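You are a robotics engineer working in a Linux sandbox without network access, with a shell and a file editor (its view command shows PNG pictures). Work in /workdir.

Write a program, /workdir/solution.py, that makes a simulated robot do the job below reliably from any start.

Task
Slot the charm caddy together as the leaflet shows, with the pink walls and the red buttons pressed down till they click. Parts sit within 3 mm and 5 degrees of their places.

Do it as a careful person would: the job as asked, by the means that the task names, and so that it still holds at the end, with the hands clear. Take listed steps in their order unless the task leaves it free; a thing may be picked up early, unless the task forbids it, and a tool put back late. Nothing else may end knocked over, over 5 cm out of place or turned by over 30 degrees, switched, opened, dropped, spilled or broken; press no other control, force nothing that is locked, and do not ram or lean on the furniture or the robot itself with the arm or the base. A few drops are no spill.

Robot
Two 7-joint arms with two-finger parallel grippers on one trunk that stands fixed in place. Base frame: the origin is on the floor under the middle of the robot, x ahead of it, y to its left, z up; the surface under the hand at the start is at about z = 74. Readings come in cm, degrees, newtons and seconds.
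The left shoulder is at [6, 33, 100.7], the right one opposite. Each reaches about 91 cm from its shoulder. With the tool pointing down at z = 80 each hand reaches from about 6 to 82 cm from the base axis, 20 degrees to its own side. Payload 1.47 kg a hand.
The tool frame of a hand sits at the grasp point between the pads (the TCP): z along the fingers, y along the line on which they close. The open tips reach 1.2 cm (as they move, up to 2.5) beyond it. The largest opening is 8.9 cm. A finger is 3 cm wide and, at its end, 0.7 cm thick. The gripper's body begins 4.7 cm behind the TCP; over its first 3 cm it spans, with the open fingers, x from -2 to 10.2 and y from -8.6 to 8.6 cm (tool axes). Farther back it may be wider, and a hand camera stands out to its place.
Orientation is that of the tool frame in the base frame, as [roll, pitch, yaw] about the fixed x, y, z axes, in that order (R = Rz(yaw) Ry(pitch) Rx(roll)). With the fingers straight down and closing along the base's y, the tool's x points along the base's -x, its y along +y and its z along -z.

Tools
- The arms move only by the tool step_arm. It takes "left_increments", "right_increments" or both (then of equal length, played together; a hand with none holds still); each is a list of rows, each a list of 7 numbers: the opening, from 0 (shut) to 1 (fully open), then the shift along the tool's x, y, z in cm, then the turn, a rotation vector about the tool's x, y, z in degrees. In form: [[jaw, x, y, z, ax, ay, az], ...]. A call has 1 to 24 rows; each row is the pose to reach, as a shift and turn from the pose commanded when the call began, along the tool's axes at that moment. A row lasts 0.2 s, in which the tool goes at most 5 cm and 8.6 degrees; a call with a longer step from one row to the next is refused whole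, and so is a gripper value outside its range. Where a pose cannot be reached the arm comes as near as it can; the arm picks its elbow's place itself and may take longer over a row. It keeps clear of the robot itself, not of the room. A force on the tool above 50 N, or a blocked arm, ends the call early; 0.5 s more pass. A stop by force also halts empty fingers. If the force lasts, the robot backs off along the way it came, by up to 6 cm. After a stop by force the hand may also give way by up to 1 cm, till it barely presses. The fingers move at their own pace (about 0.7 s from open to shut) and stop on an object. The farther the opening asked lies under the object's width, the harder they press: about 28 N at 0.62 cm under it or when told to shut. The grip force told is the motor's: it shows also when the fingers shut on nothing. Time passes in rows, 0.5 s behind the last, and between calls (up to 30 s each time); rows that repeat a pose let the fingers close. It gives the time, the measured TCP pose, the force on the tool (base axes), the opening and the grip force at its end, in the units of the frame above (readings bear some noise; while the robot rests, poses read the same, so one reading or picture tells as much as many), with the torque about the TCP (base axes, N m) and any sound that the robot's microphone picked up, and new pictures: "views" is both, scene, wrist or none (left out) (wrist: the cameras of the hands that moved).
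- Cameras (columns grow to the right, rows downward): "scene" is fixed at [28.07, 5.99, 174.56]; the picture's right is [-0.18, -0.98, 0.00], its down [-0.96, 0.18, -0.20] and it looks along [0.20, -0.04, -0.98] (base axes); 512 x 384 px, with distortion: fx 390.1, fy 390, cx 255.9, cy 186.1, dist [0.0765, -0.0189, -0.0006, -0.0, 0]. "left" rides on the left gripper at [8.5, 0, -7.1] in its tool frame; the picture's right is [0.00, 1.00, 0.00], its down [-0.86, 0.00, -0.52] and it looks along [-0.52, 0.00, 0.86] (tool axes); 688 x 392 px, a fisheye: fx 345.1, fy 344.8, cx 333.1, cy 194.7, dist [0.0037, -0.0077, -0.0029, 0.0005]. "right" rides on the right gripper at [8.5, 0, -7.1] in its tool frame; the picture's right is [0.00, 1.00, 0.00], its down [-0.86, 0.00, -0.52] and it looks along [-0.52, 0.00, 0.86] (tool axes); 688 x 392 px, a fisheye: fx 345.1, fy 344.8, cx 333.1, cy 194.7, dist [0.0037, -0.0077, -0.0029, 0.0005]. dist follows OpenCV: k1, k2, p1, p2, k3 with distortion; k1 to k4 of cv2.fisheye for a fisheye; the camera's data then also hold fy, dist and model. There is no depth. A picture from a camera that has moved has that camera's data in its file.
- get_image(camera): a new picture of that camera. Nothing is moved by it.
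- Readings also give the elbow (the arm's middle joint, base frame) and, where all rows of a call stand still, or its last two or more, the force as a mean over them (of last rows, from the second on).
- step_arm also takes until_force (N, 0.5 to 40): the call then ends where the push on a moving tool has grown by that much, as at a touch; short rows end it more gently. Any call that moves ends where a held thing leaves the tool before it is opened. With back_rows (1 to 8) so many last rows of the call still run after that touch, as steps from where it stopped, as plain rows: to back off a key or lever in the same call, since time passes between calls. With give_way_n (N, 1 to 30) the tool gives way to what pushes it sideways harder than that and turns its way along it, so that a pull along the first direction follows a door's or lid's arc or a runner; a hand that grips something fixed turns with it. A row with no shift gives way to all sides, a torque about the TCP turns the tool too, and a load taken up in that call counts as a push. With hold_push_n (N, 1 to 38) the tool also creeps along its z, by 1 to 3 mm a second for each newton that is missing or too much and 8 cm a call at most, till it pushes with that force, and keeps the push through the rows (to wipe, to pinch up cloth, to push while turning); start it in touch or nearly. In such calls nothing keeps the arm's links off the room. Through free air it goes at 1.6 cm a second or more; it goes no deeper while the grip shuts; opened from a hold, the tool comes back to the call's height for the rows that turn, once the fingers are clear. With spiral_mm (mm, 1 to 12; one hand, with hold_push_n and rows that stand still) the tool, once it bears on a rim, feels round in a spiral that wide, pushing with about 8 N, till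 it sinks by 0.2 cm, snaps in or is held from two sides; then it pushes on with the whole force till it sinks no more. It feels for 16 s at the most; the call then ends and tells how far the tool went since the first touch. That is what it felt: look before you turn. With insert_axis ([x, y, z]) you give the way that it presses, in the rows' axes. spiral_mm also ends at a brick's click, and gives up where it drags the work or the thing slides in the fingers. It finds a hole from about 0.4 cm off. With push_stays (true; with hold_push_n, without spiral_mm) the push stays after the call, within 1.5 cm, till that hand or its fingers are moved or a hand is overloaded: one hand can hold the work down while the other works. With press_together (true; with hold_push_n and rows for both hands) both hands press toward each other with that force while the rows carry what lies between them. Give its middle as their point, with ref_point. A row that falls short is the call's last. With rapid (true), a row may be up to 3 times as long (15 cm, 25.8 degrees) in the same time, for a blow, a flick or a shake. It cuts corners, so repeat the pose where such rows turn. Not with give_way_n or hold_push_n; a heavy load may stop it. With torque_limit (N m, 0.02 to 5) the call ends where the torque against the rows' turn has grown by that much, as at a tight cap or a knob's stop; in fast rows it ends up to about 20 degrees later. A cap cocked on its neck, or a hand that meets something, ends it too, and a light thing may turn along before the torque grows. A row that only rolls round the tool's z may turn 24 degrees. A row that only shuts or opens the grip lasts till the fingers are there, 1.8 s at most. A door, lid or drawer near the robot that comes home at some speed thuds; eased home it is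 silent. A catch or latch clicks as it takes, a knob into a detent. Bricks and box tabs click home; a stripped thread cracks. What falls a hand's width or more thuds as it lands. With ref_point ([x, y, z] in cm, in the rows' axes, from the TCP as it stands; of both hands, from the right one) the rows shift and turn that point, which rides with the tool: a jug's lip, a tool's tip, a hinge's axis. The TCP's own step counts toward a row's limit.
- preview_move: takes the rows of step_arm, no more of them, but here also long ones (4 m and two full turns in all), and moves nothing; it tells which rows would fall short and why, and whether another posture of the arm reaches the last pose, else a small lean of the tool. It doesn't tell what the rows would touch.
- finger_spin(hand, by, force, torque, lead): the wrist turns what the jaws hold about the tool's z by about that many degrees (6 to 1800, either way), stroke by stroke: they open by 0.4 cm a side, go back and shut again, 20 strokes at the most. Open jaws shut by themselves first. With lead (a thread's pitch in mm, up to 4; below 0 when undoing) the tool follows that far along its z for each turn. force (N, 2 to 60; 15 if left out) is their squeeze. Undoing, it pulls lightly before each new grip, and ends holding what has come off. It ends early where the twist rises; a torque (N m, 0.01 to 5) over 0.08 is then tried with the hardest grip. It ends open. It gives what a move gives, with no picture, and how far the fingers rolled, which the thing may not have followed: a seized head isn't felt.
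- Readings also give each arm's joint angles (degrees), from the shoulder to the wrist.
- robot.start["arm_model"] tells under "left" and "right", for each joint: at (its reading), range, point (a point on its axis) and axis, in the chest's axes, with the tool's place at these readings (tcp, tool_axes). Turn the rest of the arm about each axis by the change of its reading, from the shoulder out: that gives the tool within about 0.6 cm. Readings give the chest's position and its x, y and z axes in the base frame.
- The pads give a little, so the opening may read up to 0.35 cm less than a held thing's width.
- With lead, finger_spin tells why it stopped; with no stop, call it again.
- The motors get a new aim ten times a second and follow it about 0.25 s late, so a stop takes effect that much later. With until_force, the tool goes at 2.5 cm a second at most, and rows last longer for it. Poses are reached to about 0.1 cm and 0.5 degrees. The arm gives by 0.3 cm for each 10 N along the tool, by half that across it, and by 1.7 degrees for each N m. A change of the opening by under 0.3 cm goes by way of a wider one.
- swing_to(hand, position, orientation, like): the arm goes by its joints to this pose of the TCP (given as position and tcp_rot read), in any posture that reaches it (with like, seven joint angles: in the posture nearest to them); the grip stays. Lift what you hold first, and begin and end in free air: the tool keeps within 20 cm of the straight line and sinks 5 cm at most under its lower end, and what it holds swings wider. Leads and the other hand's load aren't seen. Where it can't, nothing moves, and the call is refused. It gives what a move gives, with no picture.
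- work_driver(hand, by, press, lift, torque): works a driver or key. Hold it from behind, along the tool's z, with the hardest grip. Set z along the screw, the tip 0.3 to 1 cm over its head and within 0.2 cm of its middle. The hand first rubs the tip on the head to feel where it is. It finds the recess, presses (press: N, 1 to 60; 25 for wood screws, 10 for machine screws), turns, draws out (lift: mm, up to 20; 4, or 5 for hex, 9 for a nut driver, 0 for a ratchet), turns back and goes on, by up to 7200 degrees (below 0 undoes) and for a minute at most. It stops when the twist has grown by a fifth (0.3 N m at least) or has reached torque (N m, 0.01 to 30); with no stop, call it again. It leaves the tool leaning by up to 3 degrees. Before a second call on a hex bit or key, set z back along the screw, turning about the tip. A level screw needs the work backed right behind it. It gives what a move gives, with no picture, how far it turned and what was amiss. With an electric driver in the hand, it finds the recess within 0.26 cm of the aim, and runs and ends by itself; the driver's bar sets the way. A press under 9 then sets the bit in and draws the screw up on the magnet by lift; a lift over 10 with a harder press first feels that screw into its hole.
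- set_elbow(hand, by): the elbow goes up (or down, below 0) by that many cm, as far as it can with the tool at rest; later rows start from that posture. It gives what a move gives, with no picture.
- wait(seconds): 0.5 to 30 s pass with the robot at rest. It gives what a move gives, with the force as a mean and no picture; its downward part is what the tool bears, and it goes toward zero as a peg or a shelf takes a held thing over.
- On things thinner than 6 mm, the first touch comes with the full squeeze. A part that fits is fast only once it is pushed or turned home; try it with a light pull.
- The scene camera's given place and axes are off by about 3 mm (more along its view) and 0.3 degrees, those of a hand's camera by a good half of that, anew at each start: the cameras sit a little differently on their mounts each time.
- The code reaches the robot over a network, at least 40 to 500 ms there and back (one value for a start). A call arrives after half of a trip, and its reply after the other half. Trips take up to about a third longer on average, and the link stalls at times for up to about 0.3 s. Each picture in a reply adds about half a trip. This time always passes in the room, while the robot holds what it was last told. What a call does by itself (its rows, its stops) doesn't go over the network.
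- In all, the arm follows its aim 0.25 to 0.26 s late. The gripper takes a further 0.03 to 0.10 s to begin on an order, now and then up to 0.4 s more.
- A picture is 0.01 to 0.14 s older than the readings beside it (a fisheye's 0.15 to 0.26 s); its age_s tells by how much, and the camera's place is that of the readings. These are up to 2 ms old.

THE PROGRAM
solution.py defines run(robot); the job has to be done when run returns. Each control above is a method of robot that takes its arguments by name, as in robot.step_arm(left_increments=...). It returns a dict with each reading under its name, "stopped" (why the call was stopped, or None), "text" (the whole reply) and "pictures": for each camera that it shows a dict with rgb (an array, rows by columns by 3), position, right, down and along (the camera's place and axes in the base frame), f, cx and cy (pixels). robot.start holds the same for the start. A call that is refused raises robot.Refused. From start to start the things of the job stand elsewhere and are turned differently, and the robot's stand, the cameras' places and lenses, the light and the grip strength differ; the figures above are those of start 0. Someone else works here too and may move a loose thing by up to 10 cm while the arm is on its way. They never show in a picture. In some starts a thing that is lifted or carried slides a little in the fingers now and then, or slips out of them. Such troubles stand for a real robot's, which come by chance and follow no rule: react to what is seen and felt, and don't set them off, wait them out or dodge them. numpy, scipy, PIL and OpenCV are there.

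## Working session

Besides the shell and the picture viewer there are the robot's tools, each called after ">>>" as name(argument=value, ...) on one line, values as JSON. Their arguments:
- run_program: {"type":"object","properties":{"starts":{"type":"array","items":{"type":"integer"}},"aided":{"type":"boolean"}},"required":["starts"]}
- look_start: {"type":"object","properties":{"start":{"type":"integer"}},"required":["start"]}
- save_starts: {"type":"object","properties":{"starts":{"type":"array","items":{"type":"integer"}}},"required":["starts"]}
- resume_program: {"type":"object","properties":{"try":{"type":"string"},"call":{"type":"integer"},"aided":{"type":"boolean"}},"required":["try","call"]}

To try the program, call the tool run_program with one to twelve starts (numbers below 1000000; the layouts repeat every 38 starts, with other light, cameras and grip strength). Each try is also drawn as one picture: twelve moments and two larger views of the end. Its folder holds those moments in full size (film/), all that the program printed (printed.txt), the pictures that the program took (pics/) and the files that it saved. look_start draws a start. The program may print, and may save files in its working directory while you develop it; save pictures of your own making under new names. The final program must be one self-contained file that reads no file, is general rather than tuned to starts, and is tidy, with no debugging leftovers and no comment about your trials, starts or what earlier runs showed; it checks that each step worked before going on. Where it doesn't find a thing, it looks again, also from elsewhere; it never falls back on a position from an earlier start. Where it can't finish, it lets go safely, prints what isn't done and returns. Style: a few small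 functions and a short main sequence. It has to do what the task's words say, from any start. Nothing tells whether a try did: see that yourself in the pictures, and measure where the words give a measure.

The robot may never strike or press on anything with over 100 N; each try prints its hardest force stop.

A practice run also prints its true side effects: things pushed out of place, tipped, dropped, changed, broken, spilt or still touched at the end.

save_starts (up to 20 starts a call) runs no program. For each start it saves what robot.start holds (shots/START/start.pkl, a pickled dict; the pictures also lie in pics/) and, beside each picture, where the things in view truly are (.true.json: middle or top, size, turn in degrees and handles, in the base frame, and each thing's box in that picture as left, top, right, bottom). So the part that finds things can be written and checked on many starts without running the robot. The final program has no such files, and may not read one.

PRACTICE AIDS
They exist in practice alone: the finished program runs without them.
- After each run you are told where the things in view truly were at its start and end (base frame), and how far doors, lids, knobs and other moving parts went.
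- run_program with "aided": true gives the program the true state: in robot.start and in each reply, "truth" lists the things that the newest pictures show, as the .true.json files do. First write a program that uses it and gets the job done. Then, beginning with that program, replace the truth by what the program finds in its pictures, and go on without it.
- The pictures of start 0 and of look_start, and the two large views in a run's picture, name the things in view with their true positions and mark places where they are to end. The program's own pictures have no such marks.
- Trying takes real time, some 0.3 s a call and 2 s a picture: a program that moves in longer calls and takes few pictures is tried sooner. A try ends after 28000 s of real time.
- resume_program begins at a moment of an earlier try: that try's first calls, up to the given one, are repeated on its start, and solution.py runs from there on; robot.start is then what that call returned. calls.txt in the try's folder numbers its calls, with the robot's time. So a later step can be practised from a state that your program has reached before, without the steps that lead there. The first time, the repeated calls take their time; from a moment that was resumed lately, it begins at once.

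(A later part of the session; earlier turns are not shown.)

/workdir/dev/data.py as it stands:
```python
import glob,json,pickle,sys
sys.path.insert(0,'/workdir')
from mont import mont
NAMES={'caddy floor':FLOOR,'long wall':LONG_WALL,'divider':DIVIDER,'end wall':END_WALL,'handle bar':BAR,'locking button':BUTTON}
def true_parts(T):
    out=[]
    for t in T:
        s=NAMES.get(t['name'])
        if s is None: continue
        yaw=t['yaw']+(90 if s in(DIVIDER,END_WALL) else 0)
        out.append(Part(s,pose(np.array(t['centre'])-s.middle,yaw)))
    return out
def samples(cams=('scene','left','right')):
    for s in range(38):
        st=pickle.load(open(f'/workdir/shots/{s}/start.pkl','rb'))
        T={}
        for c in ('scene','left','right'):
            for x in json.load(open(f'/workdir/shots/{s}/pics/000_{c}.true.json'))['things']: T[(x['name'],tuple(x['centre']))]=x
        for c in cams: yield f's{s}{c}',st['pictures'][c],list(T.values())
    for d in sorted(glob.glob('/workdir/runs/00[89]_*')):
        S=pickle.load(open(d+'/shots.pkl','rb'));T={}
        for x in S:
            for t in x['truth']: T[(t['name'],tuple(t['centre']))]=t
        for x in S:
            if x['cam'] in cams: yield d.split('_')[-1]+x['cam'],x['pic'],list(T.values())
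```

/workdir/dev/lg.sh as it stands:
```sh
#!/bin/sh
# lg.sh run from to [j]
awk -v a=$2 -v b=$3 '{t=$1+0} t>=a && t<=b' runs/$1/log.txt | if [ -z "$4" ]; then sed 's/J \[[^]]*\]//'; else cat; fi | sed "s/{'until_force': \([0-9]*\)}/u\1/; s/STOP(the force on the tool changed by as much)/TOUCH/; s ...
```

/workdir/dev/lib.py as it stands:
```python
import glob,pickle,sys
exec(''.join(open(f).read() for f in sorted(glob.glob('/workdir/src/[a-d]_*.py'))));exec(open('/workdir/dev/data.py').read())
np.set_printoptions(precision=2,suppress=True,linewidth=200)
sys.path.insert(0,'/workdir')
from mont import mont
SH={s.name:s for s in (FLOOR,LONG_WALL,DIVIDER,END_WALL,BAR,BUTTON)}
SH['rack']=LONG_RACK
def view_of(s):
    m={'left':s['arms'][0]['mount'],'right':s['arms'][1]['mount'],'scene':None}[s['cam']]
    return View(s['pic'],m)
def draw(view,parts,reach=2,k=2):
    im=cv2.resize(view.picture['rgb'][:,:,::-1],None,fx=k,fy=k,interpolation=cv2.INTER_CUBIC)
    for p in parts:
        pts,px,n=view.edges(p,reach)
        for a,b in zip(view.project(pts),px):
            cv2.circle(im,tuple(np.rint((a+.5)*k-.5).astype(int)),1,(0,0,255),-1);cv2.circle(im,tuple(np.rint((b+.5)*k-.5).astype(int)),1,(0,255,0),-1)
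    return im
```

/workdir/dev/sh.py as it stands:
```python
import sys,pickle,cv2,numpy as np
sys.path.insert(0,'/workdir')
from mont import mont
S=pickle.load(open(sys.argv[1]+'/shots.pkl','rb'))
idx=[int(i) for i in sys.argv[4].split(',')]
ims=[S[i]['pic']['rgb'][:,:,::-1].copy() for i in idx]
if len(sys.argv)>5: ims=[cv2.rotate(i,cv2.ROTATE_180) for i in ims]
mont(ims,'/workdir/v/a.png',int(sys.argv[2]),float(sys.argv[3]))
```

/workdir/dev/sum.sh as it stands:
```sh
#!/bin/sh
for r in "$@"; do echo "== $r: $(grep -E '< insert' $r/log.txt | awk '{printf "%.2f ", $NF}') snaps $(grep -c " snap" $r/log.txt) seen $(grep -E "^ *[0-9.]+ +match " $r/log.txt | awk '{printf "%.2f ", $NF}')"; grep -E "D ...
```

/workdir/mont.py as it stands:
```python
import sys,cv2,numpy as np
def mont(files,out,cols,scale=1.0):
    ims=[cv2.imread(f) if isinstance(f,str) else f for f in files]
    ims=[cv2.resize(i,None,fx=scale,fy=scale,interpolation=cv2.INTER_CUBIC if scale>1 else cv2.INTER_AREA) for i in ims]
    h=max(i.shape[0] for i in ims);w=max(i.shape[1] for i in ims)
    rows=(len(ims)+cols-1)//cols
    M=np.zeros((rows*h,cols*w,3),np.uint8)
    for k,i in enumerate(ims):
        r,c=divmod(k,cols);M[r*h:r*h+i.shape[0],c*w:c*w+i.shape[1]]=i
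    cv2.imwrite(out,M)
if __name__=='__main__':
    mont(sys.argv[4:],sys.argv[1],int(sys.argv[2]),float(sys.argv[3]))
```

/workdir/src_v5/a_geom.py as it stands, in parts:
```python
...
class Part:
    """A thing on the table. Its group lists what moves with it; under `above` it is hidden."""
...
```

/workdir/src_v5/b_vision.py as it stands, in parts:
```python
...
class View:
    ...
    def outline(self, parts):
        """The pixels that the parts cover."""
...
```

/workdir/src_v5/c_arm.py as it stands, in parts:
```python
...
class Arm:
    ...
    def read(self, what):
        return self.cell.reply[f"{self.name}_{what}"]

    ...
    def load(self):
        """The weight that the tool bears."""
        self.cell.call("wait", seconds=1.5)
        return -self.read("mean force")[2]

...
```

>>> run_program(starts=[12,13,14,15,16,17,18,19,20,21,23,24], aided=true)

```text
start 12: the program ran to its end; ended at 699 s after 330 calls; force stops 0; side effects: none; picture: runs/017_start12/film.png
truly, at the start (base frame, cm): caddy floor middle [64.0, 12.0, 74.5], turned -90.0 degrees; divider middle [70.4, -8.7, 77.7], turned -63.0 degrees; end wall middle [72.7, -13.2, 81.3], turned -63.0 degrees; end wall middle [68.1, -4.3, 81.3], turned -63.0 degrees; handle bar middle [54.6, 28.6, 74.5], turned -20.0 degrees; long wall middle [69.0, 32.4, 78.1], turned -87.0 degrees; long wall middle [74.0, 32.7, 78.1], turned -87.0 degrees; locking button middle [47.2, 14.0, 74.7], turned -28.0 degrees; locking button middle [75.9, 13.8, 74.7], turned 105.0 degrees; address label middle [62.3, 55.5, 81.5], turned -90.0 degrees; slotted block middle [71.5, 32.5, 75.5], turned -87.0 degrees; label feeder middle [66.1, 55.5, 77.7], turned -90.0 degrees;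 flower head middle [58.1, -52.7, 74.6], turned -59.0 degrees; flower head middle [58.2, -44.0, 74.6], turned 3.0 degrees; flower head middle [67.2, -52.3, 74.6], turned 34.0 degrees; flower head middle [67.0, -44.2, 74.6], turned -90.0 degrees
truly, at the end (base frame, cm): caddy floor middle [55.2, 3.0, 74.5], turned -118.0 degrees; divider middle [55.2, 3.0, 77.5], turned -118.0 degrees; end wall middle [51.8, -3.3, 81.1], turned -118.0 degrees; end wall middle [58.6, 9.3, 81.1], turned -118.0 degrees; handle bar middle [55.2, 3.0, 86.0], turned -118.0 degrees; long wall middle [58.7, 1.1, 77.1], turned -118.0 degrees; long wall middle [51.7, 4.9, 77.1], turned -118.0 degrees; locking button middle [58.6, 9.3, 87.2], turned -26.0 degrees; locking button middle [51.9, -3.3, 87.2], turned 75.0 degrees; flower head middle [58.2, -44.0, 74.6], turned 3.0 degrees; address label middle [62.3, 55.5, 81.5], turned -90.0 degrees; flower head middle [58.1, -52.7, 74.6], turned -59.0 degrees; label feeder middle [66.1, 55.5, 77.7], turned -90.0 degrees
cpu 55 s, pictures 95

start 13: the program ran to its end; ended at 837 s after 375 calls; force stops 0; side effects: none; picture: runs/017_start13/film.png
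truly, at the start (base frame, cm): caddy floor middle [59.0, 7.0, 74.5], turned -90.0 degrees; divider middle [65.4, -14.9, 77.7], turned -80.0 degrees; end wall middle [66.2, -19.8, 81.3], turned -80.0 degrees; end wall middle [64.5, -10.0, 81.3], turned -80.0 degrees; handle bar middle [42.6, 2.0, 74.5], turned 118.0 degrees; long wall middle [58.3, 31.1, 78.1], turned -91.0 degrees; long wall middle [63.3, 31.1, 78.1], turned -91.0 degrees; locking button middle [48.3, -23.0, 74.7], turned 176.0 degrees; locking button middle [72.0, 9.2, 74.7], turned -109.0 degrees; flower head middle [53.1, -57.7, 74.6], turned -59.0 degrees; slotted block middle [60.8, 31.1, 75.5], turned -91.0 degrees; flower head middle [53.2, -49.0, 74.6], turned 3.0 degrees; flower head middle [62.2, -57.3, 74.6], turned 34.0 degrees; address label middle [57.3, 50.5, 81.5], turned -90.0 degrees; flower head middle [62.0, -49.2, 74.6], turned -90.0 degrees; leaf collar middle [71.0, -65.0, 74.7], turned -78.0 degrees
truly, at the end (base frame, cm): caddy floor middle [59.6, 6.9, 74.5], turned -90.0 degrees; divider middle [59.7, 6.9, 77.5], turned -90.0 degrees; end wall middle [59.7, -0.2, 81.1], turned -90.0 degrees; end wall middle [59.6, 14.2, 81.1], turned -90.0 degrees; handle bar middle [59.6, 7.0, 86.0], turned 90.0 degrees; long wall middle [63.6, 7.0, 77.1], turned -90.0 degrees; long wall middle [55.6, 6.9, 77.1], turned 90.0 degrees; locking button middle [59.6, 14.2, 87.2], turned -150.0 degrees; locking button middle [59.7, -0.2, 87.2], turned -141.0 degrees; address label middle [57.3, 50.5, 81.5], turned -90.0 degrees; flower head middle [53.2, -49.0, 74.6], turned 3.0 degrees; flower head middle [53.1, -57.7, 74.6], turned -59.0 degrees; label feeder middle [61.1, 50.5,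 77.7], turned -90.0 degrees; flower head middle [62.2, -40.6, 74.6], turned -28.0 degrees; slotted block middle [60.8, 31.1, 75.5], turned -91.0 degrees; flower head middle [62.0, -49.2, 74.6], turned -90.0 degrees
cpu 113 s, pictures 99

start 14: the program ran to its end; ended at 553 s after 270 calls; force stops 0; side effects: none; picture: runs/017_start14/film.png
truly, at the start (base frame, cm): caddy floor middle [62.4, -0.4, 74.5], turned -98.0 degrees; divider middle [63.7, -24.8, 77.7], turned -82.0 degrees; end wall middle [64.4, -29.7, 81.3], turned -82.0 degrees; end wall middle [62.9, -19.8, 81.3], turned -82.0 degrees; handle bar middle [45.0, 3.9, 74.5], turned -142.0 degrees; long wall middle [64.2, 21.1, 78.1], turned -113.0 degrees; long wall middle [68.8, 19.2, 78.1], turned -113.0 degrees; locking button middle [38.5, -12.2, 74.7], turned -71.0 degrees; locking button middle [43.3, -10.2, 74.7], turned -32.0 degrees; slotted block middle [66.5, 20.2, 75.5], turned -113.0 degrees; address label middle [57.3, 40.5, 81.5], turned -90.0 degrees; slotted block middle [63.7, -24.8, 75.5], turned 8.0 degrees; label feeder middle [61.1, 40.5, 77.7], turned -90.0 degrees
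truly, at the end (base frame, cm): caddy floor middle [62.9, -0.4, 74.5], turned -101.0 degrees; divider middle [62.9, -0.4, 77.5], turned -101.0 degrees; end wall middle [61.6, -7.4, 81.1], turned -100.0 degrees; end wall middle [64.2, 6.7, 81.1], turned -100.0 degrees; handle bar middle [63.0, -0.4, 86.0], turned -101.0 degrees; long wall middle [59.0, 0.4, 77.1], turned -101.0 degrees; long wall middle [66.8, -1.1, 77.1], turned -101.0 degrees; locking button middle [61.6, -7.4, 87.2], turned -69.0 degrees; locking button middle [64.2, 6.7, 87.2], turned 15.0 degrees; address label middle [57.3, 40.5, 81.5], turned -90.0 degrees; label feeder middle [61.1, 40.5, 77.7], turned -90.0 degrees; blue tape gun middle [54.9, 55.4, 76.9], turned 10.0 degrees; flower head middle [53.2, -58.9, 74.6], turned 3.0 degrees; flower head middle [62.2, -50.5, 74.6], turned -28.0 degrees; flower head middle [53.2, -67.6, 74.6], turned -59.0 degrees; flower head middle [62.1, -59.2, 74.6], turned -90.0 degrees
truly, parts that move: brown carton right bottom flap turns from 90 (shut) to 0 (open) degrees: -0 at the start, -0 to -0 on the way, -0 at the end
cpu 46 s, pictures 71

start 15: the program ran to its end; ended at 662 s after 312 calls; force stops 0; side effects: none; picture: runs/017_start15/film.png
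truly, at the start (base frame, cm): caddy floor middle [63.5, 8.1, 74.5], turned 120.0 degrees; divider middle [69.1, -12.4, 77.7], turned -100.0 degrees; end wall middle [68.2, -17.3, 81.3], turned -100.0 degrees; end wall middle [70.0, -7.5, 81.3], turned -100.0 degrees; handle bar middle [47.6, 33.0, 74.5], turned 114.0 degrees; long wall middle [60.1, 30.7, 78.1], turned -80.0 degrees; long wall middle [65.0, 31.6, 78.1], turned -80.0 degrees; locking button middle [43.6, -3.7, 74.7], turned 117.0 degrees; locking button middle [80.3, -20.3, 74.7], turned 66.0 degrees; slotted block middle [62.5, 31.2, 75.5], turned -80.0 degrees; address label middle [62.3, 50.5, 81.5], turned -90.0 degrees; label feeder middle [66.1, 50.5, 77.7], turned -90.0 degrees; flower head middle [58.1, -57.7, 74.6], turned -59.0 degrees; flower head middle [58.2, -49.0, 74.6], turned 3.0 degrees; flower head middle [67.2, -57.3, 74.6], turned 34.0 degrees; flower head middle [67.0, -49.2, 74.6], turned -90.0 degrees
truly, at the end (base frame, cm): caddy floor middle [63.8, 8.4, 74.5], turned 122.0 degrees; divider middle [63.8, 8.4, 77.5], turned -58.0 degrees; end wall middle [60.1, 14.5, 81.1], turned -58.0 degrees; end wall middle [67.5, 2.2, 81.1], turned -58.0 degrees; handle bar middle [63.8, 8.3, 86.0], turned 121.0 degrees; long wall middle [67.2, 10.5, 77.0], turned -59.0 degrees; long wall middle [60.4, 6.3, 77.0], turned -59.0 degrees; locking button middle [67.5, 2.2, 87.2], turned 118.0 degrees; locking button middle [60.2, 14.4, 87.2], turned 97.0 degrees; address label middle [62.3, 50.5, 81.5], turned -90.0 degrees; flower head middle [58.2, -49.0, 74.6], turned 3.0 degrees; flower head middle [58.1, -57.7, 74.6], turned -59.0 degrees; slotted block middle [62.5, 31.2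, 75.5], turned -79.0 degrees; label feeder middle [66.1, 50.5, 77.7], turned -90.0 degrees
cpu 62 s, pictures 88

start 16: the program ran to its end; ended at 451 s after 234 calls; force stops 0; side effects: none; picture: runs/017_start16/film.png
truly, at the start (base frame, cm): caddy floor middle [62.0, -7.2, 74.5], turned -71.0 degrees; divider middle [67.3, -30.0, 77.7], turned -91.0 degrees; end wall middle [67.2, -35.0, 81.3], turned -91.0 degrees; end wall middle [67.3, -25.0, 81.3], turned -91.0 degrees; handle bar middle [45.9, -6.3, 74.5], turned -68.0 degrees; long wall middle [61.7, 14.4, 78.1], turned -86.0 degrees; long wall middle [66.7, 14.8, 78.1], turned -86.0 degrees; locking button middle [43.3, -26.0, 74.7], turned -164.0 degrees; locking button middle [46.3, -34.5, 74.7], turned 88.0 degrees; slotted block middle [67.3, -30.0, 75.5], turned -1.0 degrees; flower head middle [62.2, -55.5, 74.6], turned -28.0 degrees; slotted block middle [64.2, 14.6, 75.5], turned -86.0 degrees; address label middle [57.3, 35.5, 81.5], turned -90.0 degrees; flower head middle [53.2, -63.9, 74.6], turned 3.0 degrees; leaf collar middle [71.0, -58.0, 74.7], turned -106.0 degrees
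truly, at the end (base frame, cm): caddy floor middle [62.5, -7.4, 74.5], turned -71.0 degrees; divider middle [62.5, -7.4, 77.5], turned -71.0 degrees; end wall middle [60.2, -0.6, 81.1], turned -71.0 degrees; end wall middle [64.9, -14.2, 81.1], turned -71.0 degrees; handle bar middle [62.5, -7.3, 86.0], turned -71.0 degrees; long wall middle [66.3, -6.1, 77.1], turned -71.0 degrees; long wall middle [58.7, -8.7, 77.1], turned -71.0 degrees; locking button middle [64.9, -14.2, 87.2], turned -177.0 degrees; locking button middle [60.2, -0.5, 87.2], turned 136.0 degrees; address label middle [57.3, 35.5, 81.5], turned -90.0 degrees; blue tape gun middle [54.9, 50.4, 76.9], turned 10.0 degrees; label feeder middle [61.1, 35.5, 77.7], turned -90.0 degrees; brown carton right bottom flap middle [45.2, 68.5, 74.4], turned to -0.0 degrees (shut 90.0, open 0.0); flower head middle [53.2, -63.9, 74.6], turned 3.0 degrees; brown carton back bottom flap middle [44.8, 71.5, 75.1], turned to 0.0 degrees (shut 90.0, open 0.0); flower head middle [62.2, -55.5, 74.6], turned -28.0 degrees
truly, parts that move: brown carton right bottom flap turns from 90 (shut) to 0 (open) degrees: -0 at the start, -0 to -0 on the way, -0 at the end; brown carton back bottom flap turns from 90 (shut) to 0 (open) degrees: 0 at the start, 0 to 0 on the way, 0 at the end; brown carton right wall turns from 90 (shut) to 0 (open) degrees: 2 at the start, 2 to 2 on the way, 2 at the end
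cpu 34 s, pictures 65

start 17: the program ran to its end; ended at 558 s after 263 calls; force stops 0; side effects: none; picture: runs/017_start17/film.png
truly, at the start (base frame, cm): caddy floor middle [65.6, 2.2, 74.5], turned -179.0 degrees; divider middle [70.7, -21.7, 77.7], turned -90.0 degrees; end wall middle [70.8, -26.7, 81.3], turned -90.0 degrees; end wall middle [70.7, -16.7, 81.3], turned -90.0 degrees; handle bar middle [47.1, 21.0, 74.5], turned 113.0 degrees; long wall middle [61.0, 22.5, 78.1], turned -94.0 degrees; long wall middle [66.0, 22.2, 78.1], turned -94.0 degrees; locking button middle [47.8, -21.6, 74.7], turned 3.0 degrees; locking button middle [51.3, 0.7, 74.7], turned 8.0 degrees; address label middle [62.3, 40.5, 81.5], turned -90.0 degrees; slotted block middle [63.5, 22.4, 75.5], turned -94.0 degrees; label feeder middle [66.1, 40.5, 77.7], turned -90.0 degrees; slotted block middle [70.7, -21.7, 75.5], turned 0.0 degrees
truly, at the end (base frame, cm): caddy floor middle [63.5, 1.7, 74.5], turned 134.0 degrees; divider middle [63.5, 1.7, 77.5], turned -46.0 degrees; end wall middle [58.5, 6.9, 81.1], turned -45.0 degrees; end wall middle [68.5, -3.4, 81.1], turned -46.0 degrees; handle bar middle [63.5, 1.7, 86.0], turned 134.0 degrees; long wall middle [60.6, -1.1, 77.1], turned -46.0 degrees; long wall middle [66.4, 4.5, 77.1], turned -46.0 degrees; locking button middle [58.5, 6.9, 87.2], turned 19.0 degrees; locking button middle [68.5, -3.4, 87.2], turned 22.0 degrees; address label middle [62.3, 40.5, 81.5], turned -90.0 degrees; flower head middle [58.2, -58.9, 74.6], turned 3.0 degrees; blue tape gun middle [59.9, 55.4, 76.9], turned 10.0 degrees; label feeder middle [66.1, 40.5, 77.7], turned -90.0 degrees
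cpu 36 s, pictures 73

start 18: the program ran to its end; ended at 549 s after 267 calls; force stops 0; side effects: none; picture: runs/017_start18/film.png
truly, at the start (base frame, cm): caddy floor middle [56.4, 12.1, 74.5], turned 18.0 degrees; divider middle [50.3, -10.9, 77.7], turned -99.0 degrees; end wall middle [49.5, -15.8, 81.3], turned -99.0 degrees; end wall middle [51.0, -5.9, 81.3], turned -99.0 degrees; handle bar middle [38.9, 13.8, 74.5], turned -111.0 degrees; long wall middle [52.0, 33.0, 78.1], turned -101.0 degrees; long wall middle [56.9, 32.1, 78.1], turned -101.0 degrees; locking button middle [61.6, -20.5, 74.7], turned -7.0 degrees; locking button middle [39.3, -2.3, 74.7], turned 34.0 degrees; slotted block middle [50.3, -10.9, 75.5], turned -9.0 degrees; slotted block middle [54.4, 32.5, 75.5], turned -101.0 degrees; address label middle [57.3, 50.5, 81.5], turned -90.0 degrees; flower head middle [62.2, -40.5, 74.6], turned -28.0 degrees; leaflet middle [82.0, 11.6, 87.3], turned -93.0 degrees
truly, at the end (base frame, cm): caddy floor middle [55.8, 6.0, 74.5], turned -24.0 degrees; divider middle [55.8, 6.0, 77.5], turned 156.0 degrees; end wall middle [49.2, 8.9, 81.1], turned -24.0 degrees; end wall middle [62.3, 3.1, 81.1], turned -24.0 degrees; handle bar middle [55.8, 6.0, 86.0], turned -24.0 degrees; long wall middle [54.2, 2.4, 77.1], turned 156.0 degrees; long wall middle [57.4, 9.7, 77.1], turned 156.0 degrees; locking button middle [49.2, 8.9, 87.2], turned 31.0 degrees; locking button middle [62.4, 3.1, 87.2], turned 10.0 degrees; address label middle [57.3, 50.5, 81.5], turned -90.0 degrees; flower head middle [53.2, -48.9, 74.6], turned 3.0 degrees; slotted block middle [54.5, 32.5, 75.5], turned -101.0 degrees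; flower head middle [53.2, -57.6, 74.6], turned -59.0 degrees; label feeder middle [61.1, 50.5, 77.7], turned -90.0 degrees; flower head middle [62.2, -40.5, 74.6], turned -28.0 degrees; flower head middle [62.1, -49.2, 74.6], turned -90.0 degrees
cpu 39 s, pictures 71

start 19: the program ran to its end; ended at 605 s after 267 calls; force stops 0; side effects: none; picture: runs/017_start19/film.png
truly, at the start (base frame, cm): caddy floor middle [65.9, 6.2, 74.5], turned -109.0 degrees; divider middle [71.1, -17.1, 77.7], turned -104.0 degrees; end wall middle [69.8, -21.9, 81.3], turned -104.0 degrees; end wall middle [72.3, -12.2, 81.3], turned -104.0 degrees; handle bar middle [52.1, 29.0, 74.5], turned 67.0 degrees; long wall middle [63.3, 27.8, 78.1], turned -87.0 degrees; long wall middle [68.3, 28.0, 78.1], turned -87.0 degrees; locking button middle [52.9, -14.0, 74.7], turned 159.0 degrees; locking button middle [51.6, 3.4, 74.7], turned -28.0 degrees; address label middle [62.3, 45.5, 81.5], turned -90.0 degrees; slotted block middle [65.8, 27.9, 75.5], turned -87.0 degrees; flower head middle [58.2, -53.9, 74.6], turned 3.0 degrees; flower head middle [58.2, -62.6, 74.6], turned -59.0 degrees; label feeder middle [66.1, 45.5, 77.7], turned -90.0 degrees; flower head middle [67.1, -54.2, 74.6], turned -90.0 degrees; flower head middle [67.2, -62.3, 74.6], turned 34.0 degrees
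truly, at the end (base frame, cm): caddy floor middle [63.6, 4.0, 74.5], turned -85.0 degrees; divider middle [63.7, 4.0, 77.5], turned -85.0 degrees; end wall middle [63.0, 11.2, 81.1], turned -85.0 degrees; end wall middle [64.3, -3.1, 81.1], turned -85.0 degrees; handle bar middle [63.6, 4.0, 86.0], turned 95.0 degrees; long wall middle [67.6, 4.4, 77.1], turned -85.0 degrees; long wall middle [59.7, 3.7, 77.1], turned -85.0 degrees; locking button middle [63.0, 11.1, 87.2], turned -164.0 degrees; locking button middle [64.3, -3.1, 87.2], turned -52.0 degrees; address label middle [62.3, 45.5, 81.5], turned -90.0 degrees; flower head middle [58.2, -53.9, 74.6], turned 3.0 degrees; label feeder middle [66.1, 45.5, 77.7], turned -90.0 degrees; flower head middle [58.2, -62.6, 74.6], turned -59.0 degrees; blue tape gun middle [59.9, 60.4, 76.9], turned 10.0 degrees
cpu 36 s, pictures 71

start 20: the program ran to its end; ended at 585 s after 325 calls; force stops 0; side effects: none; picture: runs/017_start20/film.png
truly, at the start (base frame, cm): caddy floor middle [60.2, 3.8, 74.5], turned -10.0 degrees; divider middle [54.1, -14.5, 77.7], turned -77.0 degrees; end wall middle [55.3, -19.3, 81.3], turned -77.0 degrees; end wall middle [53.0, -9.6, 81.3], turned -77.0 degrees; handle bar middle [50.8, 22.0, 74.5], turned 84.0 degrees; long wall middle [57.9, 32.0, 78.1], turned -99.0 degrees; long wall middle [62.8, 31.2, 78.1], turned -99.0 degrees; locking button middle [35.8, -3.8, 74.7], turned -27.0 degrees; locking button middle [80.4, -12.9, 74.7], turned 94.0 degrees; slotted block middle [54.1, -14.5, 75.5], turned 13.0 degrees; slotted block middle [60.3, 31.6, 75.5], turned -99.0 degrees; address label middle [57.3, 50.5, 81.5], turned -90.0 degrees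; flower head middle [62.2, -40.5, 74.6], turned -28.0 degrees; flower head middle [53.2, -48.9, 74.6], turned 3.0 degrees; label feeder middle [61.1, 50.5, 77.7], turned -90.0 degrees
truly, at the end (base frame, cm): caddy floor middle [61.2, 3.8, 74.5], turned -10.0 degrees; divider middle [61.2, 3.8, 77.5], turned -10.0 degrees; end wall middle [54.1, 5.0, 81.1], turned -10.0 degrees; end wall middle [68.3, 2.6, 81.1], turned -10.0 degrees; handle bar middle [61.2, 3.8, 86.0], turned -9.0 degrees; long wall middle [60.6, -0.1, 77.1], turned 170.0 degrees; long wall middle [61.9, 7.8, 77.1], turned 170.0 degrees; locking button middle [68.3, 2.7, 87.2], turned -37.0 degrees; locking button middle [54.1, 5.0, 87.2], turned 99.0 degrees; address label middle [57.3, 50.5, 81.5], turned -90.0 degrees; flower head middle [53.2, -48.9, 74.6], turned 3.0 degrees; flower head middle [53.2, -57.6, 74.6], turned -59.0 degrees; label feeder middle [61.1, 50.5, 77.7], turned -90.0 degrees; slotted block middle [60.4, 31.6, 75.5], turned -99.0 degrees; flower head middle [62.2, -40.5, 74.6], turned -28.0 degrees; flower head middle [62.1, -49.2, 74.6], turned -90.0 degrees
cpu 51 s, pictures 97

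start 21: the program ran to its end; ended at 286 s after 134 calls; force stops 0; side effects: none; picture: runs/017_start21/film.png
truly, at the start (base frame, cm): caddy floor middle [55.0, -4.2, 74.5], turned 94.0 degrees; divider middle [57.9, -23.6, 77.7], turned -85.0 degrees; end wall middle [58.3, -28.6, 81.3], turned -85.0 degrees; end wall middle [57.5, -18.6, 81.3], turned -85.0 degrees; handle bar middle [41.0, 14.8, 74.5], turned 31.0 degrees; long wall middle [59.1, 16.8, 78.1], turned -62.0 degrees; long wall middle [63.5, 19.2, 78.1], turned -62.0 degrees; locking button middle [66.4, -12.0, 74.7], turned 29.0 degrees; locking button middle [44.0, -8.1, 74.7], turned 145.0 degrees; slotted block middle [57.9, -23.6, 75.5], turned 5.0 degrees; slotted block middle [61.3, 18.0, 75.5], turned -62.0 degrees; address label middle [57.3, 40.5, 81.5], turned -90.0 degrees
truly, at the end (base frame, cm): caddy floor middle [55.2, -4.5, 74.5], turned 93.0 degrees; divider middle [55.2, -4.5, 77.5], turned -87.0 degrees; end wall middle [58.3, -28.7, 81.3], turned -85.0 degrees; end wall middle [57.5, -18.7, 81.3], turned -85.0 degrees; handle bar middle [41.0, 14.8, 74.5], turned 31.0 degrees; long wall middle [59.2, -4.3, 77.1], turned -87.0 degrees; long wall middle [51.2, -4.7, 77.1], turned -87.0 degrees; locking button middle [66.4, -12.0, 74.7], turned 29.0 degrees; locking button middle [44.0, -8.1, 74.7], turned 145.0 degrees; address label middle [57.3, 40.5, 81.5], turned -90.0 degrees; label feeder middle [61.1, 40.5, 77.7], turned -90.0 degrees; flower head middle [53.2, -58.9, 74.6], turned 3.0 degrees; blue tape gun middle [54.9, 55.4, 76.9], turned 10.0 degrees; flower head middle [62.2, -50.5, 74.6], turned -28.0 degrees; slotted block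 middle [57.9, -23.7, 75.5], turned 5.0 degrees; flower head middle [53.2, -67.6, 74.6], turned -59.0 degrees
truly, parts that move: brown carton right bottom flap turns from 90 (shut) to 0 (open) degrees: -0 at the start, -0 to -0 on the way, -0 at the end
Not finished: the floor is not seen clearly. Still to be fitted: end wall, end wall, handle bar, button, button.
cpu 32 s, pictures 44

start 23: the program ran to its end; ended at 472 s after 249 calls; force stops 0; side effects: none; picture: runs/017_start23/film.png
truly, at the start (base frame, cm): caddy floor middle [63.4, 0.7, 74.5], turned 84.0 degrees; divider middle [66.3, -23.3, 77.7], turned -74.0 degrees; end wall middle [67.6, -28.1, 81.3], turned -74.0 degrees; end wall middle [65.0, -18.5, 81.3], turned -74.0 degrees; handle bar middle [43.6, 4.2, 74.5], turned -101.0 degrees; long wall middle [57.6, 19.8, 78.1], turned -60.0 degrees; long wall middle [61.9, 22.4, 78.1], turned -60.0 degrees; locking button middle [49.8, -5.6, 74.7], turned 105.0 degrees; locking button middle [51.7, -32.9, 74.7], turned 0.0 degrees; slotted block middle [59.8, 21.1, 75.5], turned -60.0 degrees; flower head middle [53.2, -58.9, 74.6], turned 3.0 degrees; flower head middle [53.2, -67.6, 74.6], turned -59.0 degrees; address label middle [57.3, 40.5, 81.5], turned -90.0 degrees; label feeder middle [61.1, 40.5, 77.7], turned -90.0 degrees; flower head middle [62.1, -59.2, 74.6], turned -90.0 degrees; flower head middle [62.2, -67.3, 74.6], turned 34.0 degrees
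truly, at the end (base frame, cm): caddy floor middle [64.2, 0.5, 74.5], turned 84.0 degrees; divider middle [64.2, 0.6, 77.5], turned -96.0 degrees; end wall middle [63.4, -6.6, 81.1], turned -96.0 degrees; end wall middle [65.0, 7.7, 81.1], turned -96.0 degrees; handle bar middle [64.2, 0.6, 86.0], turned -96.0 degrees; long wall middle [68.2, 0.1, 77.1], turned -96.0 degrees; long wall middle [60.3, 1.0, 77.1], turned -96.0 degrees; locking button middle [65.0, 7.7, 87.2], turned 130.0 degrees; locking button middle [63.5, -6.5, 87.2], turned 23.0 degrees; address label middle [57.3, 40.5, 81.5], turned -90.0 degrees; label feeder middle [61.1, 40.5, 77.7], turned -90.0 degrees; blue tape gun middle [54.9, 55.4, 76.9], turned 10.0 degrees; flower head middle [53.2, -58.9, 74.6], turned 3.0 degrees; flower head middle [62.2, -50.5, 74.6], turned -28.0 degrees; flower head middle [53.2, -67.6, 74.6], turned -59.0 degrees; slotted block middle [59.8, 21.1, 75.5], turned -60.0 degrees
truly, parts that move: brown carton right bottom flap turns from 90 (shut) to 0 (open) degrees: -0 at the start, -0 to -0 on the way, -0 at the end
cpu 36 s, pictures 69

start 24: the program ran to its end; ended at 489 s after 243 calls; force stops 0; side effects: none; picture: runs/017_start24/film.png
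truly, at the start (base frame, cm): caddy floor middle [51.0, 8.2, 74.5], turned -92.0 degrees; divider middle [60.3, -16.0, 77.7], turned -69.0 degrees; end wall middle [62.1, -20.7, 81.3], turned -69.0 degrees; end wall middle [58.5, -11.3, 81.3], turned -69.0 degrees; handle bar middle [51.1, 26.0, 74.5], turned 140.0 degrees; long wall middle [64.0, 22.1, 78.1], turned -93.0 degrees; long wall middle [69.0, 21.8, 78.1], turned -93.0 degrees; locking button middle [64.6, -3.6, 74.7], turned 46.0 degrees; locking button middle [64.4, 3.5, 74.7], turned 124.0 degrees; address label middle [57.3, 45.5, 81.5], turned -90.0 degrees; slotted block middle [60.3, -16.0, 75.5], turned 21.0 degrees; slotted block middle [66.5, 22.0, 75.5], turned -93.0 degrees; label feeder middle [61.1, 45.5, 77.7], turned -90.0 degrees
truly, at the end (base frame, cm): caddy floor middle [51.4, 8.0, 74.5], turned -93.0 degrees; divider middle [51.4, 8.0, 77.5], turned 87.0 degrees; end wall middle [51.0, 0.9, 81.1], turned -93.0 degrees; end wall middle [51.7, 15.2, 81.1], turned -93.0 degrees; handle bar middle [51.4, 8.1, 86.0], turned 87.0 degrees; long wall middle [55.4, 7.8, 77.1], turned -93.0 degrees; long wall middle [47.4, 8.2, 77.1], turned -93.0 degrees; locking button middle [51.0, 0.9, 87.2], turned 72.0 degrees; locking button middle [51.7, 15.2, 87.2], turned 152.0 degrees; address label middle [57.3, 45.5, 81.5], turned -90.0 degrees; flower head middle [53.2, -53.9, 74.6], turned 3.0 degrees; label feeder middle [61.1, 45.5, 77.7], turned -90.0 degrees; flower head middle [53.2, -62.6, 74.6], turned -59.0 degrees; blue tape gun middle [54.9, 60.4, 76.9], turned 10.0 degrees; flower head middle [62.2, -45.5, 74.6], turned -28.0 degrees; flower head middle [62.1, -54.2, 74.6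], turned -90.0 degrees
truly, parts that move: brown carton right wall turns from 90 (shut) to 0 (open) degrees: 2 at the start, 2 to 2 on the way, 2 at the end
cpu 34 s, pictures 64
```

```bash
cd /workdir; dev/sum.sh runs/017_start* | cut -c1-150
```

```text
== runs/017_start12: -0.14 0.03 0.03 0.06 -0.04 0.11 0.15 0.15 -0.34  snaps 5 seen 0.99 0.98 0.94 0.97 0.93 0.95 0.80 0.00 0.65 
 152.6 measure_grip SLID [-0.26 -0.01 -0.17] [ 0. -0.45 0. ] held ERR[long wall [-0.07 0. -0.14] 0.1 tilt0] 
 349.7 measure_grip SLID [ 0.14 -0.01 -1.32] [ 0. -0.65 -0. ] held ERR[end wall [-0.06 0.02 -0.12] 0.5 tilt0] 
 398.7 measure_grip SLID [-0.71 0. -0.73] [-0. 3.45 0. ] held ERR[end wall [-0.03 0.03 -0.09] -0.2 tilt3] 
 550.8 sighting NONE [75.81 13.82 74. ] y-0.0 ERR[button [3.01 4.42 0. ] 0.0 tilt0]
 550.8 < take_aim FalseERR[button [3.01 4.42 0. ] 0.0 tilt0]
 560.7 sighting NONE [75.81 13.82 74. ] y-0.0 ERR[button [3.01 4.42 0. ] 0.0 tilt0]
 560.7 > refind left 
 560.7 < take_aim FalseERR[button [-0.01 0.03 0. ] 0.0 tilt0]
 610.8 > locate button 
 646.2 < confirm False
== runs/017_start13: 0.03 0.12 -0.01 4.99 -0.13 0.13 0.14 0.10  snaps 7 seen 0.97 0.99 0.94 0.96 0.93 0.96 0.88 0.81 
 152.4 DROPPED [55.17 6.84 81.75] None snap
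 155.8 > locate long wall 
 286.3 > locate long wall 
 372.7 measure_grip SLID [-0.24 0. -0.32] [-0. 1.41 -0. ] held ERR[long wall [-0.19 -0.02 0.09] -0.1 tilt0] 
 524.2 < press 0.09000000000000341
 578.5 measure_grip SLID [ 0.18 -0.15 -0.17] [ 0. -0.37 -0. ] held ERR[end wall [-0.02 -0.12 -0.22] 0.1 tilt0] 
 639.2 DROPPED [42.49 1.97 79.56] None snap
 642.7 > locate handle bar 
== runs/017_start14: 0.02 -0.00 0.32 -0.00 0.00 0.10 0.11 0.14  snaps 5 seen 0.96 0.98 0.93 0.97 0.94 0.95 0.93 0.73 
 140.5 measure_grip SLID [-0.2 -0.09 -0.56] [ 0. 1.69 -0. ] held ERR[long wall [-0.16 -0.09 -0.1 ] 0.1 tilt0] 
 193.4 measure_grip SLID [-0.18 0.01 -0.45] [-0. 2.73 0. ] held ERR[divider [-0.04 -0.03 -0.11] 0.3 tilt2] 
 231.3 < press -0.0799999999999983
 364.4 DROPPED [45.09 3.87 89.47] stopped in row 9 (left hand): the held thing left the tool; the commanded pose is now the measured one snap
 367.9 > locate handle bar 
== runs/017_start15: 0.00 0.03 0.01 0.00 0.08 0.08 0.12 0.49  snaps 4 seen 0.89 0.99 0.00 0.95 0.99 0.90 0.75 0.80 
 227.8 > locate divider 
 418.6 measure_grip SLID [0.07 0.11 0.08] [-0. 1.12 0. ] held ERR[end wall [ 0.07 0.17 -0.02] 0.5 tilt0] 
 455.7 sighting NONE [47.67 32.93 74. ] y-65.9 ERR[handle bar [ 2.97 -5.53 0. ] -7.9 tilt0]
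 455.7 < take_aim FalseERR[handle bar [ 2.97 -5.53 0. ] -7.9 tilt0]
 464.9 sighting NONE [47.67 32.93 74. ] y-65.9 ERR[handle bar [ 2.97 -5.53 0. ] -7.9 tilt0]
 464.9 > refind left 
 464.9 < take_aim FalseERR[handle bar [-0.08 -0.04 -0. ] 0.2 tilt0]
 618.9 . r 8 [59.66 14.59 89.4 ] y-168 e1.13/0.7 F [-1.7, -2.4, 9.6] g2.07 {'until_force': 12} SHORT held ERR[button [-0.11 0.01 0.02] 0.0 tilt0]
 623.0 . r 7 [59.55 14.61 94.31] y-168 e1.09/0.7 F [0.1, -0.4, 0.1] g3.89 SHORT 
 647.3 < press 0.06999999999999318
== runs/017_start16: 0.03 0.02 -0.04 0.02 -0.07 0.12 0.11 0.13  snaps 4 seen 0.97 0.99 0.93 0.96 0.99 0.93 0.66 0.86 
 86.1 measure_grip SLID [-0.03 -0.03 -2.16] [ 0. 0.29 -0. ] held ERR[long wall [ 0.06 -0.01 0.01] 0.4 tilt0] 
 286.2 measure_grip SLID [ 0.26 -0.07 -0.06] [ 0. -1.31 0. ] held ERR[end wall [-0.01 -0.04 -0.18] 0.0 tilt1] 
== runs/017_start17: 0.03 0.01 -0.11 0.02 0.11 0.09 0.13 0.12  snaps 4 seen 0.96 0.99 0.84 0.94 0.99 0.93 0.70 0.80 
 50.0 sighting NONE [63.01 1.54 74. ] y-73.5 
 50.0 > refind left 
 75.2 sighting NONE [63.85 1.26 74. ] y-74.1 
 75.2 > refind left 
 263.7 measure_grip SLID [-0.04 0.08 -0.42] [ 0. 1.67 -0. ] held ERR[divider [ 0.06 0.08 -0.11] -0.0 tilt2] 
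 373.6 measure_grip SLID [ 0.14 0.07 -0.04] [ 0. 1.06 -0. ] held ERR[end wall [ 0.12 0.04 -0.08] 0.4 tilt0] 
 430.9 measure_grip SLID [ 0.01 -0.05 -0.26] [ 0. -0.14 -0. ] held ERR[handle bar [ 0.05 -0.05 -0.02] 0.2 tilt0] 
== runs/017_start18: 0.02 0.03 0.02 -0.01 0.04 0.10 0.14 0.13  snaps 4 seen 0.97 0.99 0.97 0.95 0.99 0.91 0.72 0.83 
== runs/017_start19: 0.02 0.01 0.02 0.13 -0.00 0.13 0.14 0.14  snaps 4 seen 0.94 0.98 0.92 0.97 0.99 0.94 0.76 0.79 
 313.4 measure_grip SLID [0.08 0.06 0.11] [-0. 1.21 -0. ] held ERR[end wall [ 0.16 0.1 -0.01] 0.1 tilt1] 
 318.3 measure_grip SLID [ 0.01 -0. 0.03] [-0. -1.05 0. ] held ERR[end wall [0.04 0.03 0.11] 0.6 tilt1] 
== runs/017_start20: 0.02 -0.07 -0.02 -0.00 -0.02 0.12 -0.04 0.17  snaps 4 seen 0.99 0.99 0.91 0.95 0.97 0.90 0.61 0.66 
 87.5 measure_grip SLID [ 0.36 -0.12 -0. ] [ 0. 0.41 -0. ] held ERR[long wall [ 0.08 -0.12 0.07] -0.1 tilt0] 
 136.8 measure_grip SLID [ 0.16 -0.09 -0.79] [-0. 0.44 0. ] held ERR[long wall [ 0.03 -0.11 -0.13] 0.5 tilt0] 
 466.6 grip False
 471.0 sighting NONE [ 80.49 -12.84 74. ] y-0.0 ERR[button [4.49 6.96 0. ] 0.0 tilt0]
 471.0 > refind right 
 471.0 < take_aim FalseERR[button [15.89 34.49 0. ] 0.0 tilt0]
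 526.9 sighting NONE [91.89 14.69 74. ] y-0.0 ERR[button [ 23.59 11.99 -12.5 ] 0.0 tilt0]
 526.9 > refind left 
 526.9 < take_aim FalseERR[button [ 0.1 -0.12 0. ] 0.0 tilt0]
== runs/017_start21: 0.02 0.02 -0.01  snaps 2 seen 0.92 0.99 
 230.6 sighting NONE [55.24 -4.52 74. ] y-86.9 
 230.6 > refind right 
 274.4 sighting NONE [55.26 -4.56 74. ] y-86.8 
 274.4 > refind right 
 274.4 sighting NONE [55.3 -3.91 74. ] y-86.6 
 274.4 > refind right 
 274.4 sighting NONE [55.3 -3.91 74. ] y-86.6 
 274.4 > refind right 
Not finished: the floor is not seen clearly. Still to be fitted: end wall, end wall, handle bar, button, button.
== runs/017_start23: 0.05 -0.02 0.02 -0.00 0.00 0.10 0.15 0.12  snaps 4 seen 0.96 0.98 0.93 0.97 0.95 0.93 0.91 0.76 
 151.7 measure_grip SLID [ 0.23 0.08 -0.04] [-0. -1.81 0. ] held ERR[long wall [ 0.15 0.1 -0.01] -0.0 tilt0] 
== runs/017_start24: 0.02 0.00 0.00 0.02 0.01 0.12 0.13 0.13  snaps 4 seen 0.94 1.00 0.93 0.97 0.95 0.93 0.90 0.78 
```

```bash
cd /workdir && dev/lg.sh 017_start21 214 290 | grep -v "^ *[0-9.]* \. " | cut -c1-160 | head -30; python3 dev/sh.py runs/017_start21 3 0.8 34,35,36,37,40,41
```

```text
 215.2 pic 25 right held ERR[divider [ 0.08 -0.01 0.02] 0.0 tilt0]
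 215.2 sighting match 0.94 [55.29 -4.88 74. ] y-86.4 ERR[floor [0.48 0.06 0. ] 0.6 tilt0] ERR[long wall [ 0.43 0.06 -0.05] 0.6 tilt0]
 215.2 pic 26 left held ERR[divider [ 0.08 -0.01 0.02] 0.0 tilt0]
 215.2 measure_grip same held ERR[divider [ 0.08 -0.01 0.02] 0.0 tilt0] ERR[floor [0.12 0.03 0. ] 0.1 tilt0]
 219.2 lookout [ 55.24 -29.52 98. ] y90.0 facing 1.00 apart 25
 219.2 pic 27 right held ERR[divider [ 0.03 -0.04 -0.01] -0.0 tilt0]
 219.2 sighting match 0.93 [55.26 -4.89 74. ] y-85.8 ERR[floor [0.49 0.03 0. ] 1.2 tilt0] ERR[long wall [ 0.4 0.02 -0.05] 1.2 tilt0]
 219.2 pic 28 left held ERR[divider [ 0.03 -0.04 -0.01] -0.0 tilt0]
 219.2 measure_grip same held ERR[divider [ 0.03 -0.04 -0.01] -0.0 tilt0] ERR[floor [0.12 0.03 0. ] 0.1 tilt0]
 227.2 lower -0.01
 227.2 < insert -0.006342908291344429
 230.6 > confirm left divider 
 230.6 lookout [ 55.24 -29.52 98. ] y90.0 facing 1.00 apart 25
 230.6 pic 29 right 
 230.6 sighting NONE [55.24 -4.52 74. ] y-86.9 ERR[floor [0.02 0.04 0. ] 0.1 tilt0] ERR[long wall [-0. 0.03 -0.05] 0.1 tilt0]
 230.6 > refind right 
 230.6 pic 30 right 
 230.6 pic 31 scene 
 230.6 > survey 
 244.7 pic 32 left 
 257.8 pic 33 right 
 261.7 pic 34 scene 
 261.7 < survey [('floor', '[55.26 -4.56 74. ] y-86.8', 'ERR[floor [0.06 0.06 0. ] 0.2 tilt0]'), ('long wall', '[59.25 -4.34 74.1 ] y-86.8', 'ERR[long wall [ 0.
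 261.7 lookout [ 55.26 -29.56 98. ] y90.0 facing 1.00 apart 66
 274.4 pic 35 right 
 274.4 sighting NONE [55.26 -4.56 74. ] y-86.8 ERR[floor [0.06 0.06 0. ] 0.2 tilt0] ERR[long wall [ 0.04 0.05 -0.05] 0.2 tilt0]
 274.4 > refind right 
 274.4 pic 36 right 
 274.4 pic 37 scene 
 274.4 lookout [ 55.3 -28.91 98. ] y90.0 facing 1.00 apart 66
```

View /workdir/v/a.png

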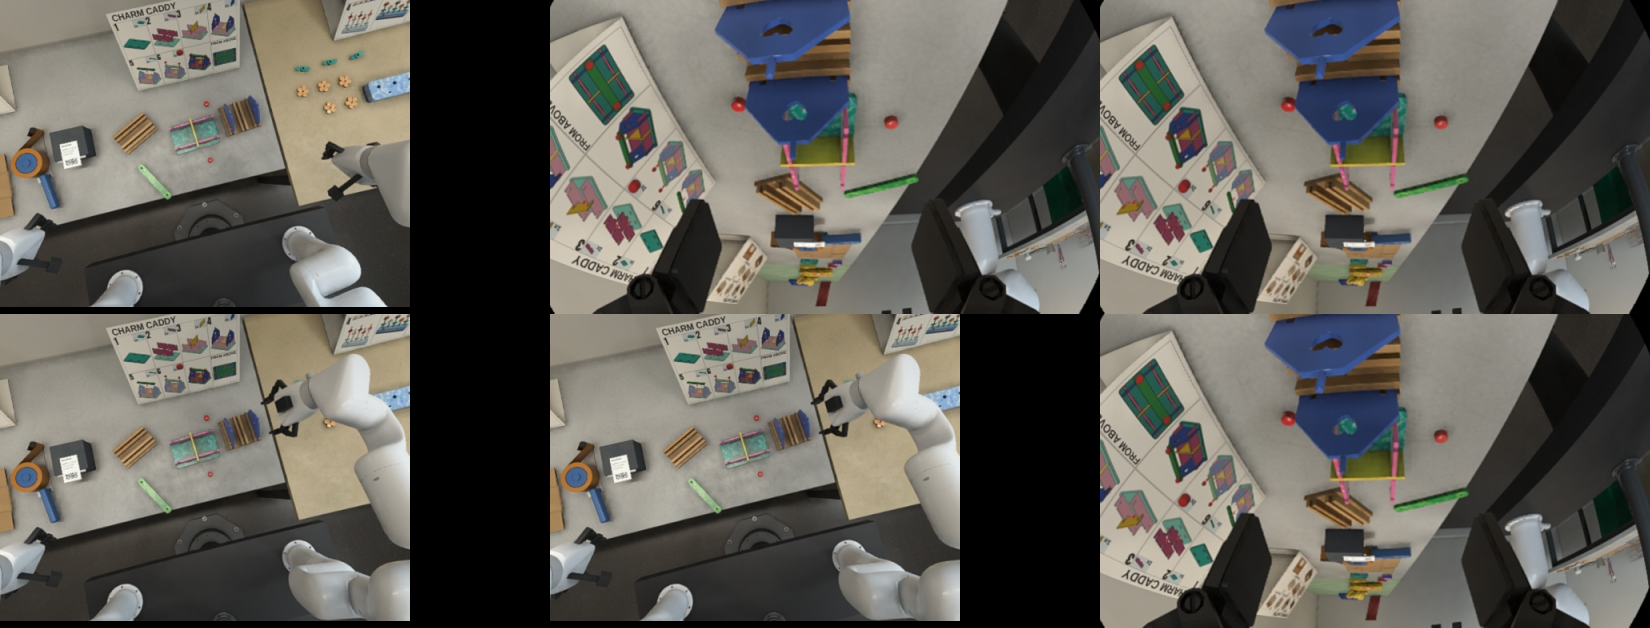

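```bash
cd /workdir && cat > /tmp/q.py <<'E'
exec(open('/workdir/dev/lib.py').read())
for run,idx in (('017_start21',[27,29,35]),('017_start15',None),('017_start12',None)):
    S=pickle.load(open('runs/%s/shots.pkl'%run,'rb'))
    L=open('runs/%s/log.txt'%run).read().split('\n')
    if idx is None:
        idx=[int([x for x in L[:k] if ' pic ' in x][-1].split()[2]) for k,l in enumerate(L) if 'match 0.0' in l and 'sighting' not in l]
    for i in idx:
        s=S[i];v=view_of(s);ps=[Part(SH[n],T,a) for n,T,a in s['parts']]
        p=ps[s['placed'][-1]];body=v.outline([p])>0
        print(run,i,p.shape.name,body.sum(),np.percentile(v.hue[body],[5,25,50,75,95]),np.percentile(v.saturation[body],[5,50,95]),np.percentile(v.value[body],[5,50,95]))
E
python3 /tmp/q.py; dev/lg.sh 017_start12 595 699 | grep -v "^ *[0-9.]* \. " | cut -c1-150
```

```text
017_start21 27 long wall 1082 [ 42.83 187.61 296.79 332.55 339.13] [0.1  0.39 0.63] [0.31 0.44 0.61]
017_start21 29 divider 3392 [ 37.95  60.49  66.52  71.8  335.25] [0.2  0.62 0.69] [0.21 0.32 0.61]
017_start21 35 divider 3390 [ 38.98  59.91  66.31  80.22 333.65] [0.23 0.6  0.66] [0.25 0.38 0.76]
 596.3 pic 79 right held ERR[button [-0.02 -0.01 -0.04] 0.0 tilt0]
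 596.3 sighting match 0.97 [54.88 3.06 74. ] y64.0 ERR[floor [-0.09 -0.13 0. ] -0.0 tilt0] ERR[long wall [ 0.15 0.15 -0.05] -0.0 tilt0]
 596.3 pic 80 left held ERR[button [-0.02 -0.01 -0.04] 0.0 tilt0]
 600.3 lookout [ 39.1 -24.96 98. ] y60.0 facing 1.00 apart 25
 600.3 pic 81 right held ERR[button [ 0. -0.1 -0.03] 0.0 tilt0]
 600.3 sighting match 0.96 [54.88 3.07 74. ] y64.1 ERR[floor [-0.08 -0.13 0. ] 0.1 tilt0] ERR[long wall [ 0.12 0.15 -0.05] 0.1 tilt0]
 600.3 pic 82 left held ERR[button [ 0. -0.1 -0.03] 0.0 tilt0]
 605.5 lower 0.15
 607.3 < insert 0.1505769229765832
 610.8 > confirm left button 
 610.8 lookout [ 39.09 -24.96 98. ] y60.0 facing 1.00 apart 25
 610.8 pic 83 right 
 610.8 sighting match 0.97 [54.91 3.07 74. ] y64.1 ERR[floor [-0.07 -0.16 0. ] 0.1 tilt0] ERR[long wall [ 0.11 0.18 -0.05] 0.1 tilt0]
 610.8 match None
 610.8 > locate button 
 619.7 pic 84 right 
 624.8 pic 85 right 
 629.8 pic 86 right 
 629.8 find_fallen True [51.72 -3.35 86.76] tilt 0 ERR[button [ 0.09 -0.1 -0.44] 0.0 tilt0]
 636.2 pic 87 right 
 641.2 pic 88 right 
 646.2 pic 89 right 
 646.2 find_fallen True [51.71 -3.36 86.76] tilt 0 ERR[button [-0.07 -0.11 -0.44] 0.0 tilt0]
 646.2 hollowness None
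 646.2 hollowness -0.012838602
 646.2 < locate [51.69 -3.36 86.76] up [0. 0. 1.] above 0 ERR[button [ 0.09 -0.06 -0.44] 0.0 tilt0]
 646.2 < confirm False
 646.2 choose button right cost 9.7 lean 0 open 3.9 at [51.69 -3.36 88.69] y60.0 in part [0. 0. 2.63] goal [51.76 -3.3 89.03] y64.0
 665.9 grip True
 665.9 > insert right 
 668.4 lookout [51.76 21.7 98. ] y-90.0 facing 1.00 apart 25
 675.5 pic 90 left held ERR[button [-0.04 -0.03 -0.47] 0.0 tilt0]
 675.5 sighting match 0.90 [55.03 2.83 74. ] y61.6 ERR[floor [-0.18 -0.02 0. ] 0.6 tilt0] ERR[long wall [ 0.09 -0.01 -0.05] 0.6 tilt0]
 675.5 pic 91 right held ERR[button [-0.04 -0.03 -0.47] 0.0 tilt0]
 679.5 lookout [51.7 21.57 98. ] y-90.0 facing 1.00 apart 25
 679.5 pic 92 left held ERR[button [-0. -0.08 -0.45] 0.0 tilt0]
 679.5 sighting match 0.90 [55.01 2.86 74. ] y61.6 ERR[floor [-0.16 0.01 0. ] 0.6 tilt0] ERR[long wall [ 0.07 -0.04 -0.05] 0.6 tilt0]
 679.5 pic 93 right held ERR[button [-0. -0.08 -0.45] 0.0 tilt0]
 684.9 lower -0.34
 686.5 < insert -0.3439136948634882
 690.0 > confirm right button 
 690.0 lookout [51.71 21.59 98. ] y-90.0 facing 1.00 apart 25
 690.0 pic 94 left 
 690.0 sighting match 0.90 [55.19 2.88 74. ] y62.1 ERR[floor [-0.11 -0.05 0. ] 0.1 tilt0] ERR[long wall [ 0.07 0.06 -0.05] 0.1 tilt0]
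 690.0 match 0.653125
 690.0 < confirm True
```

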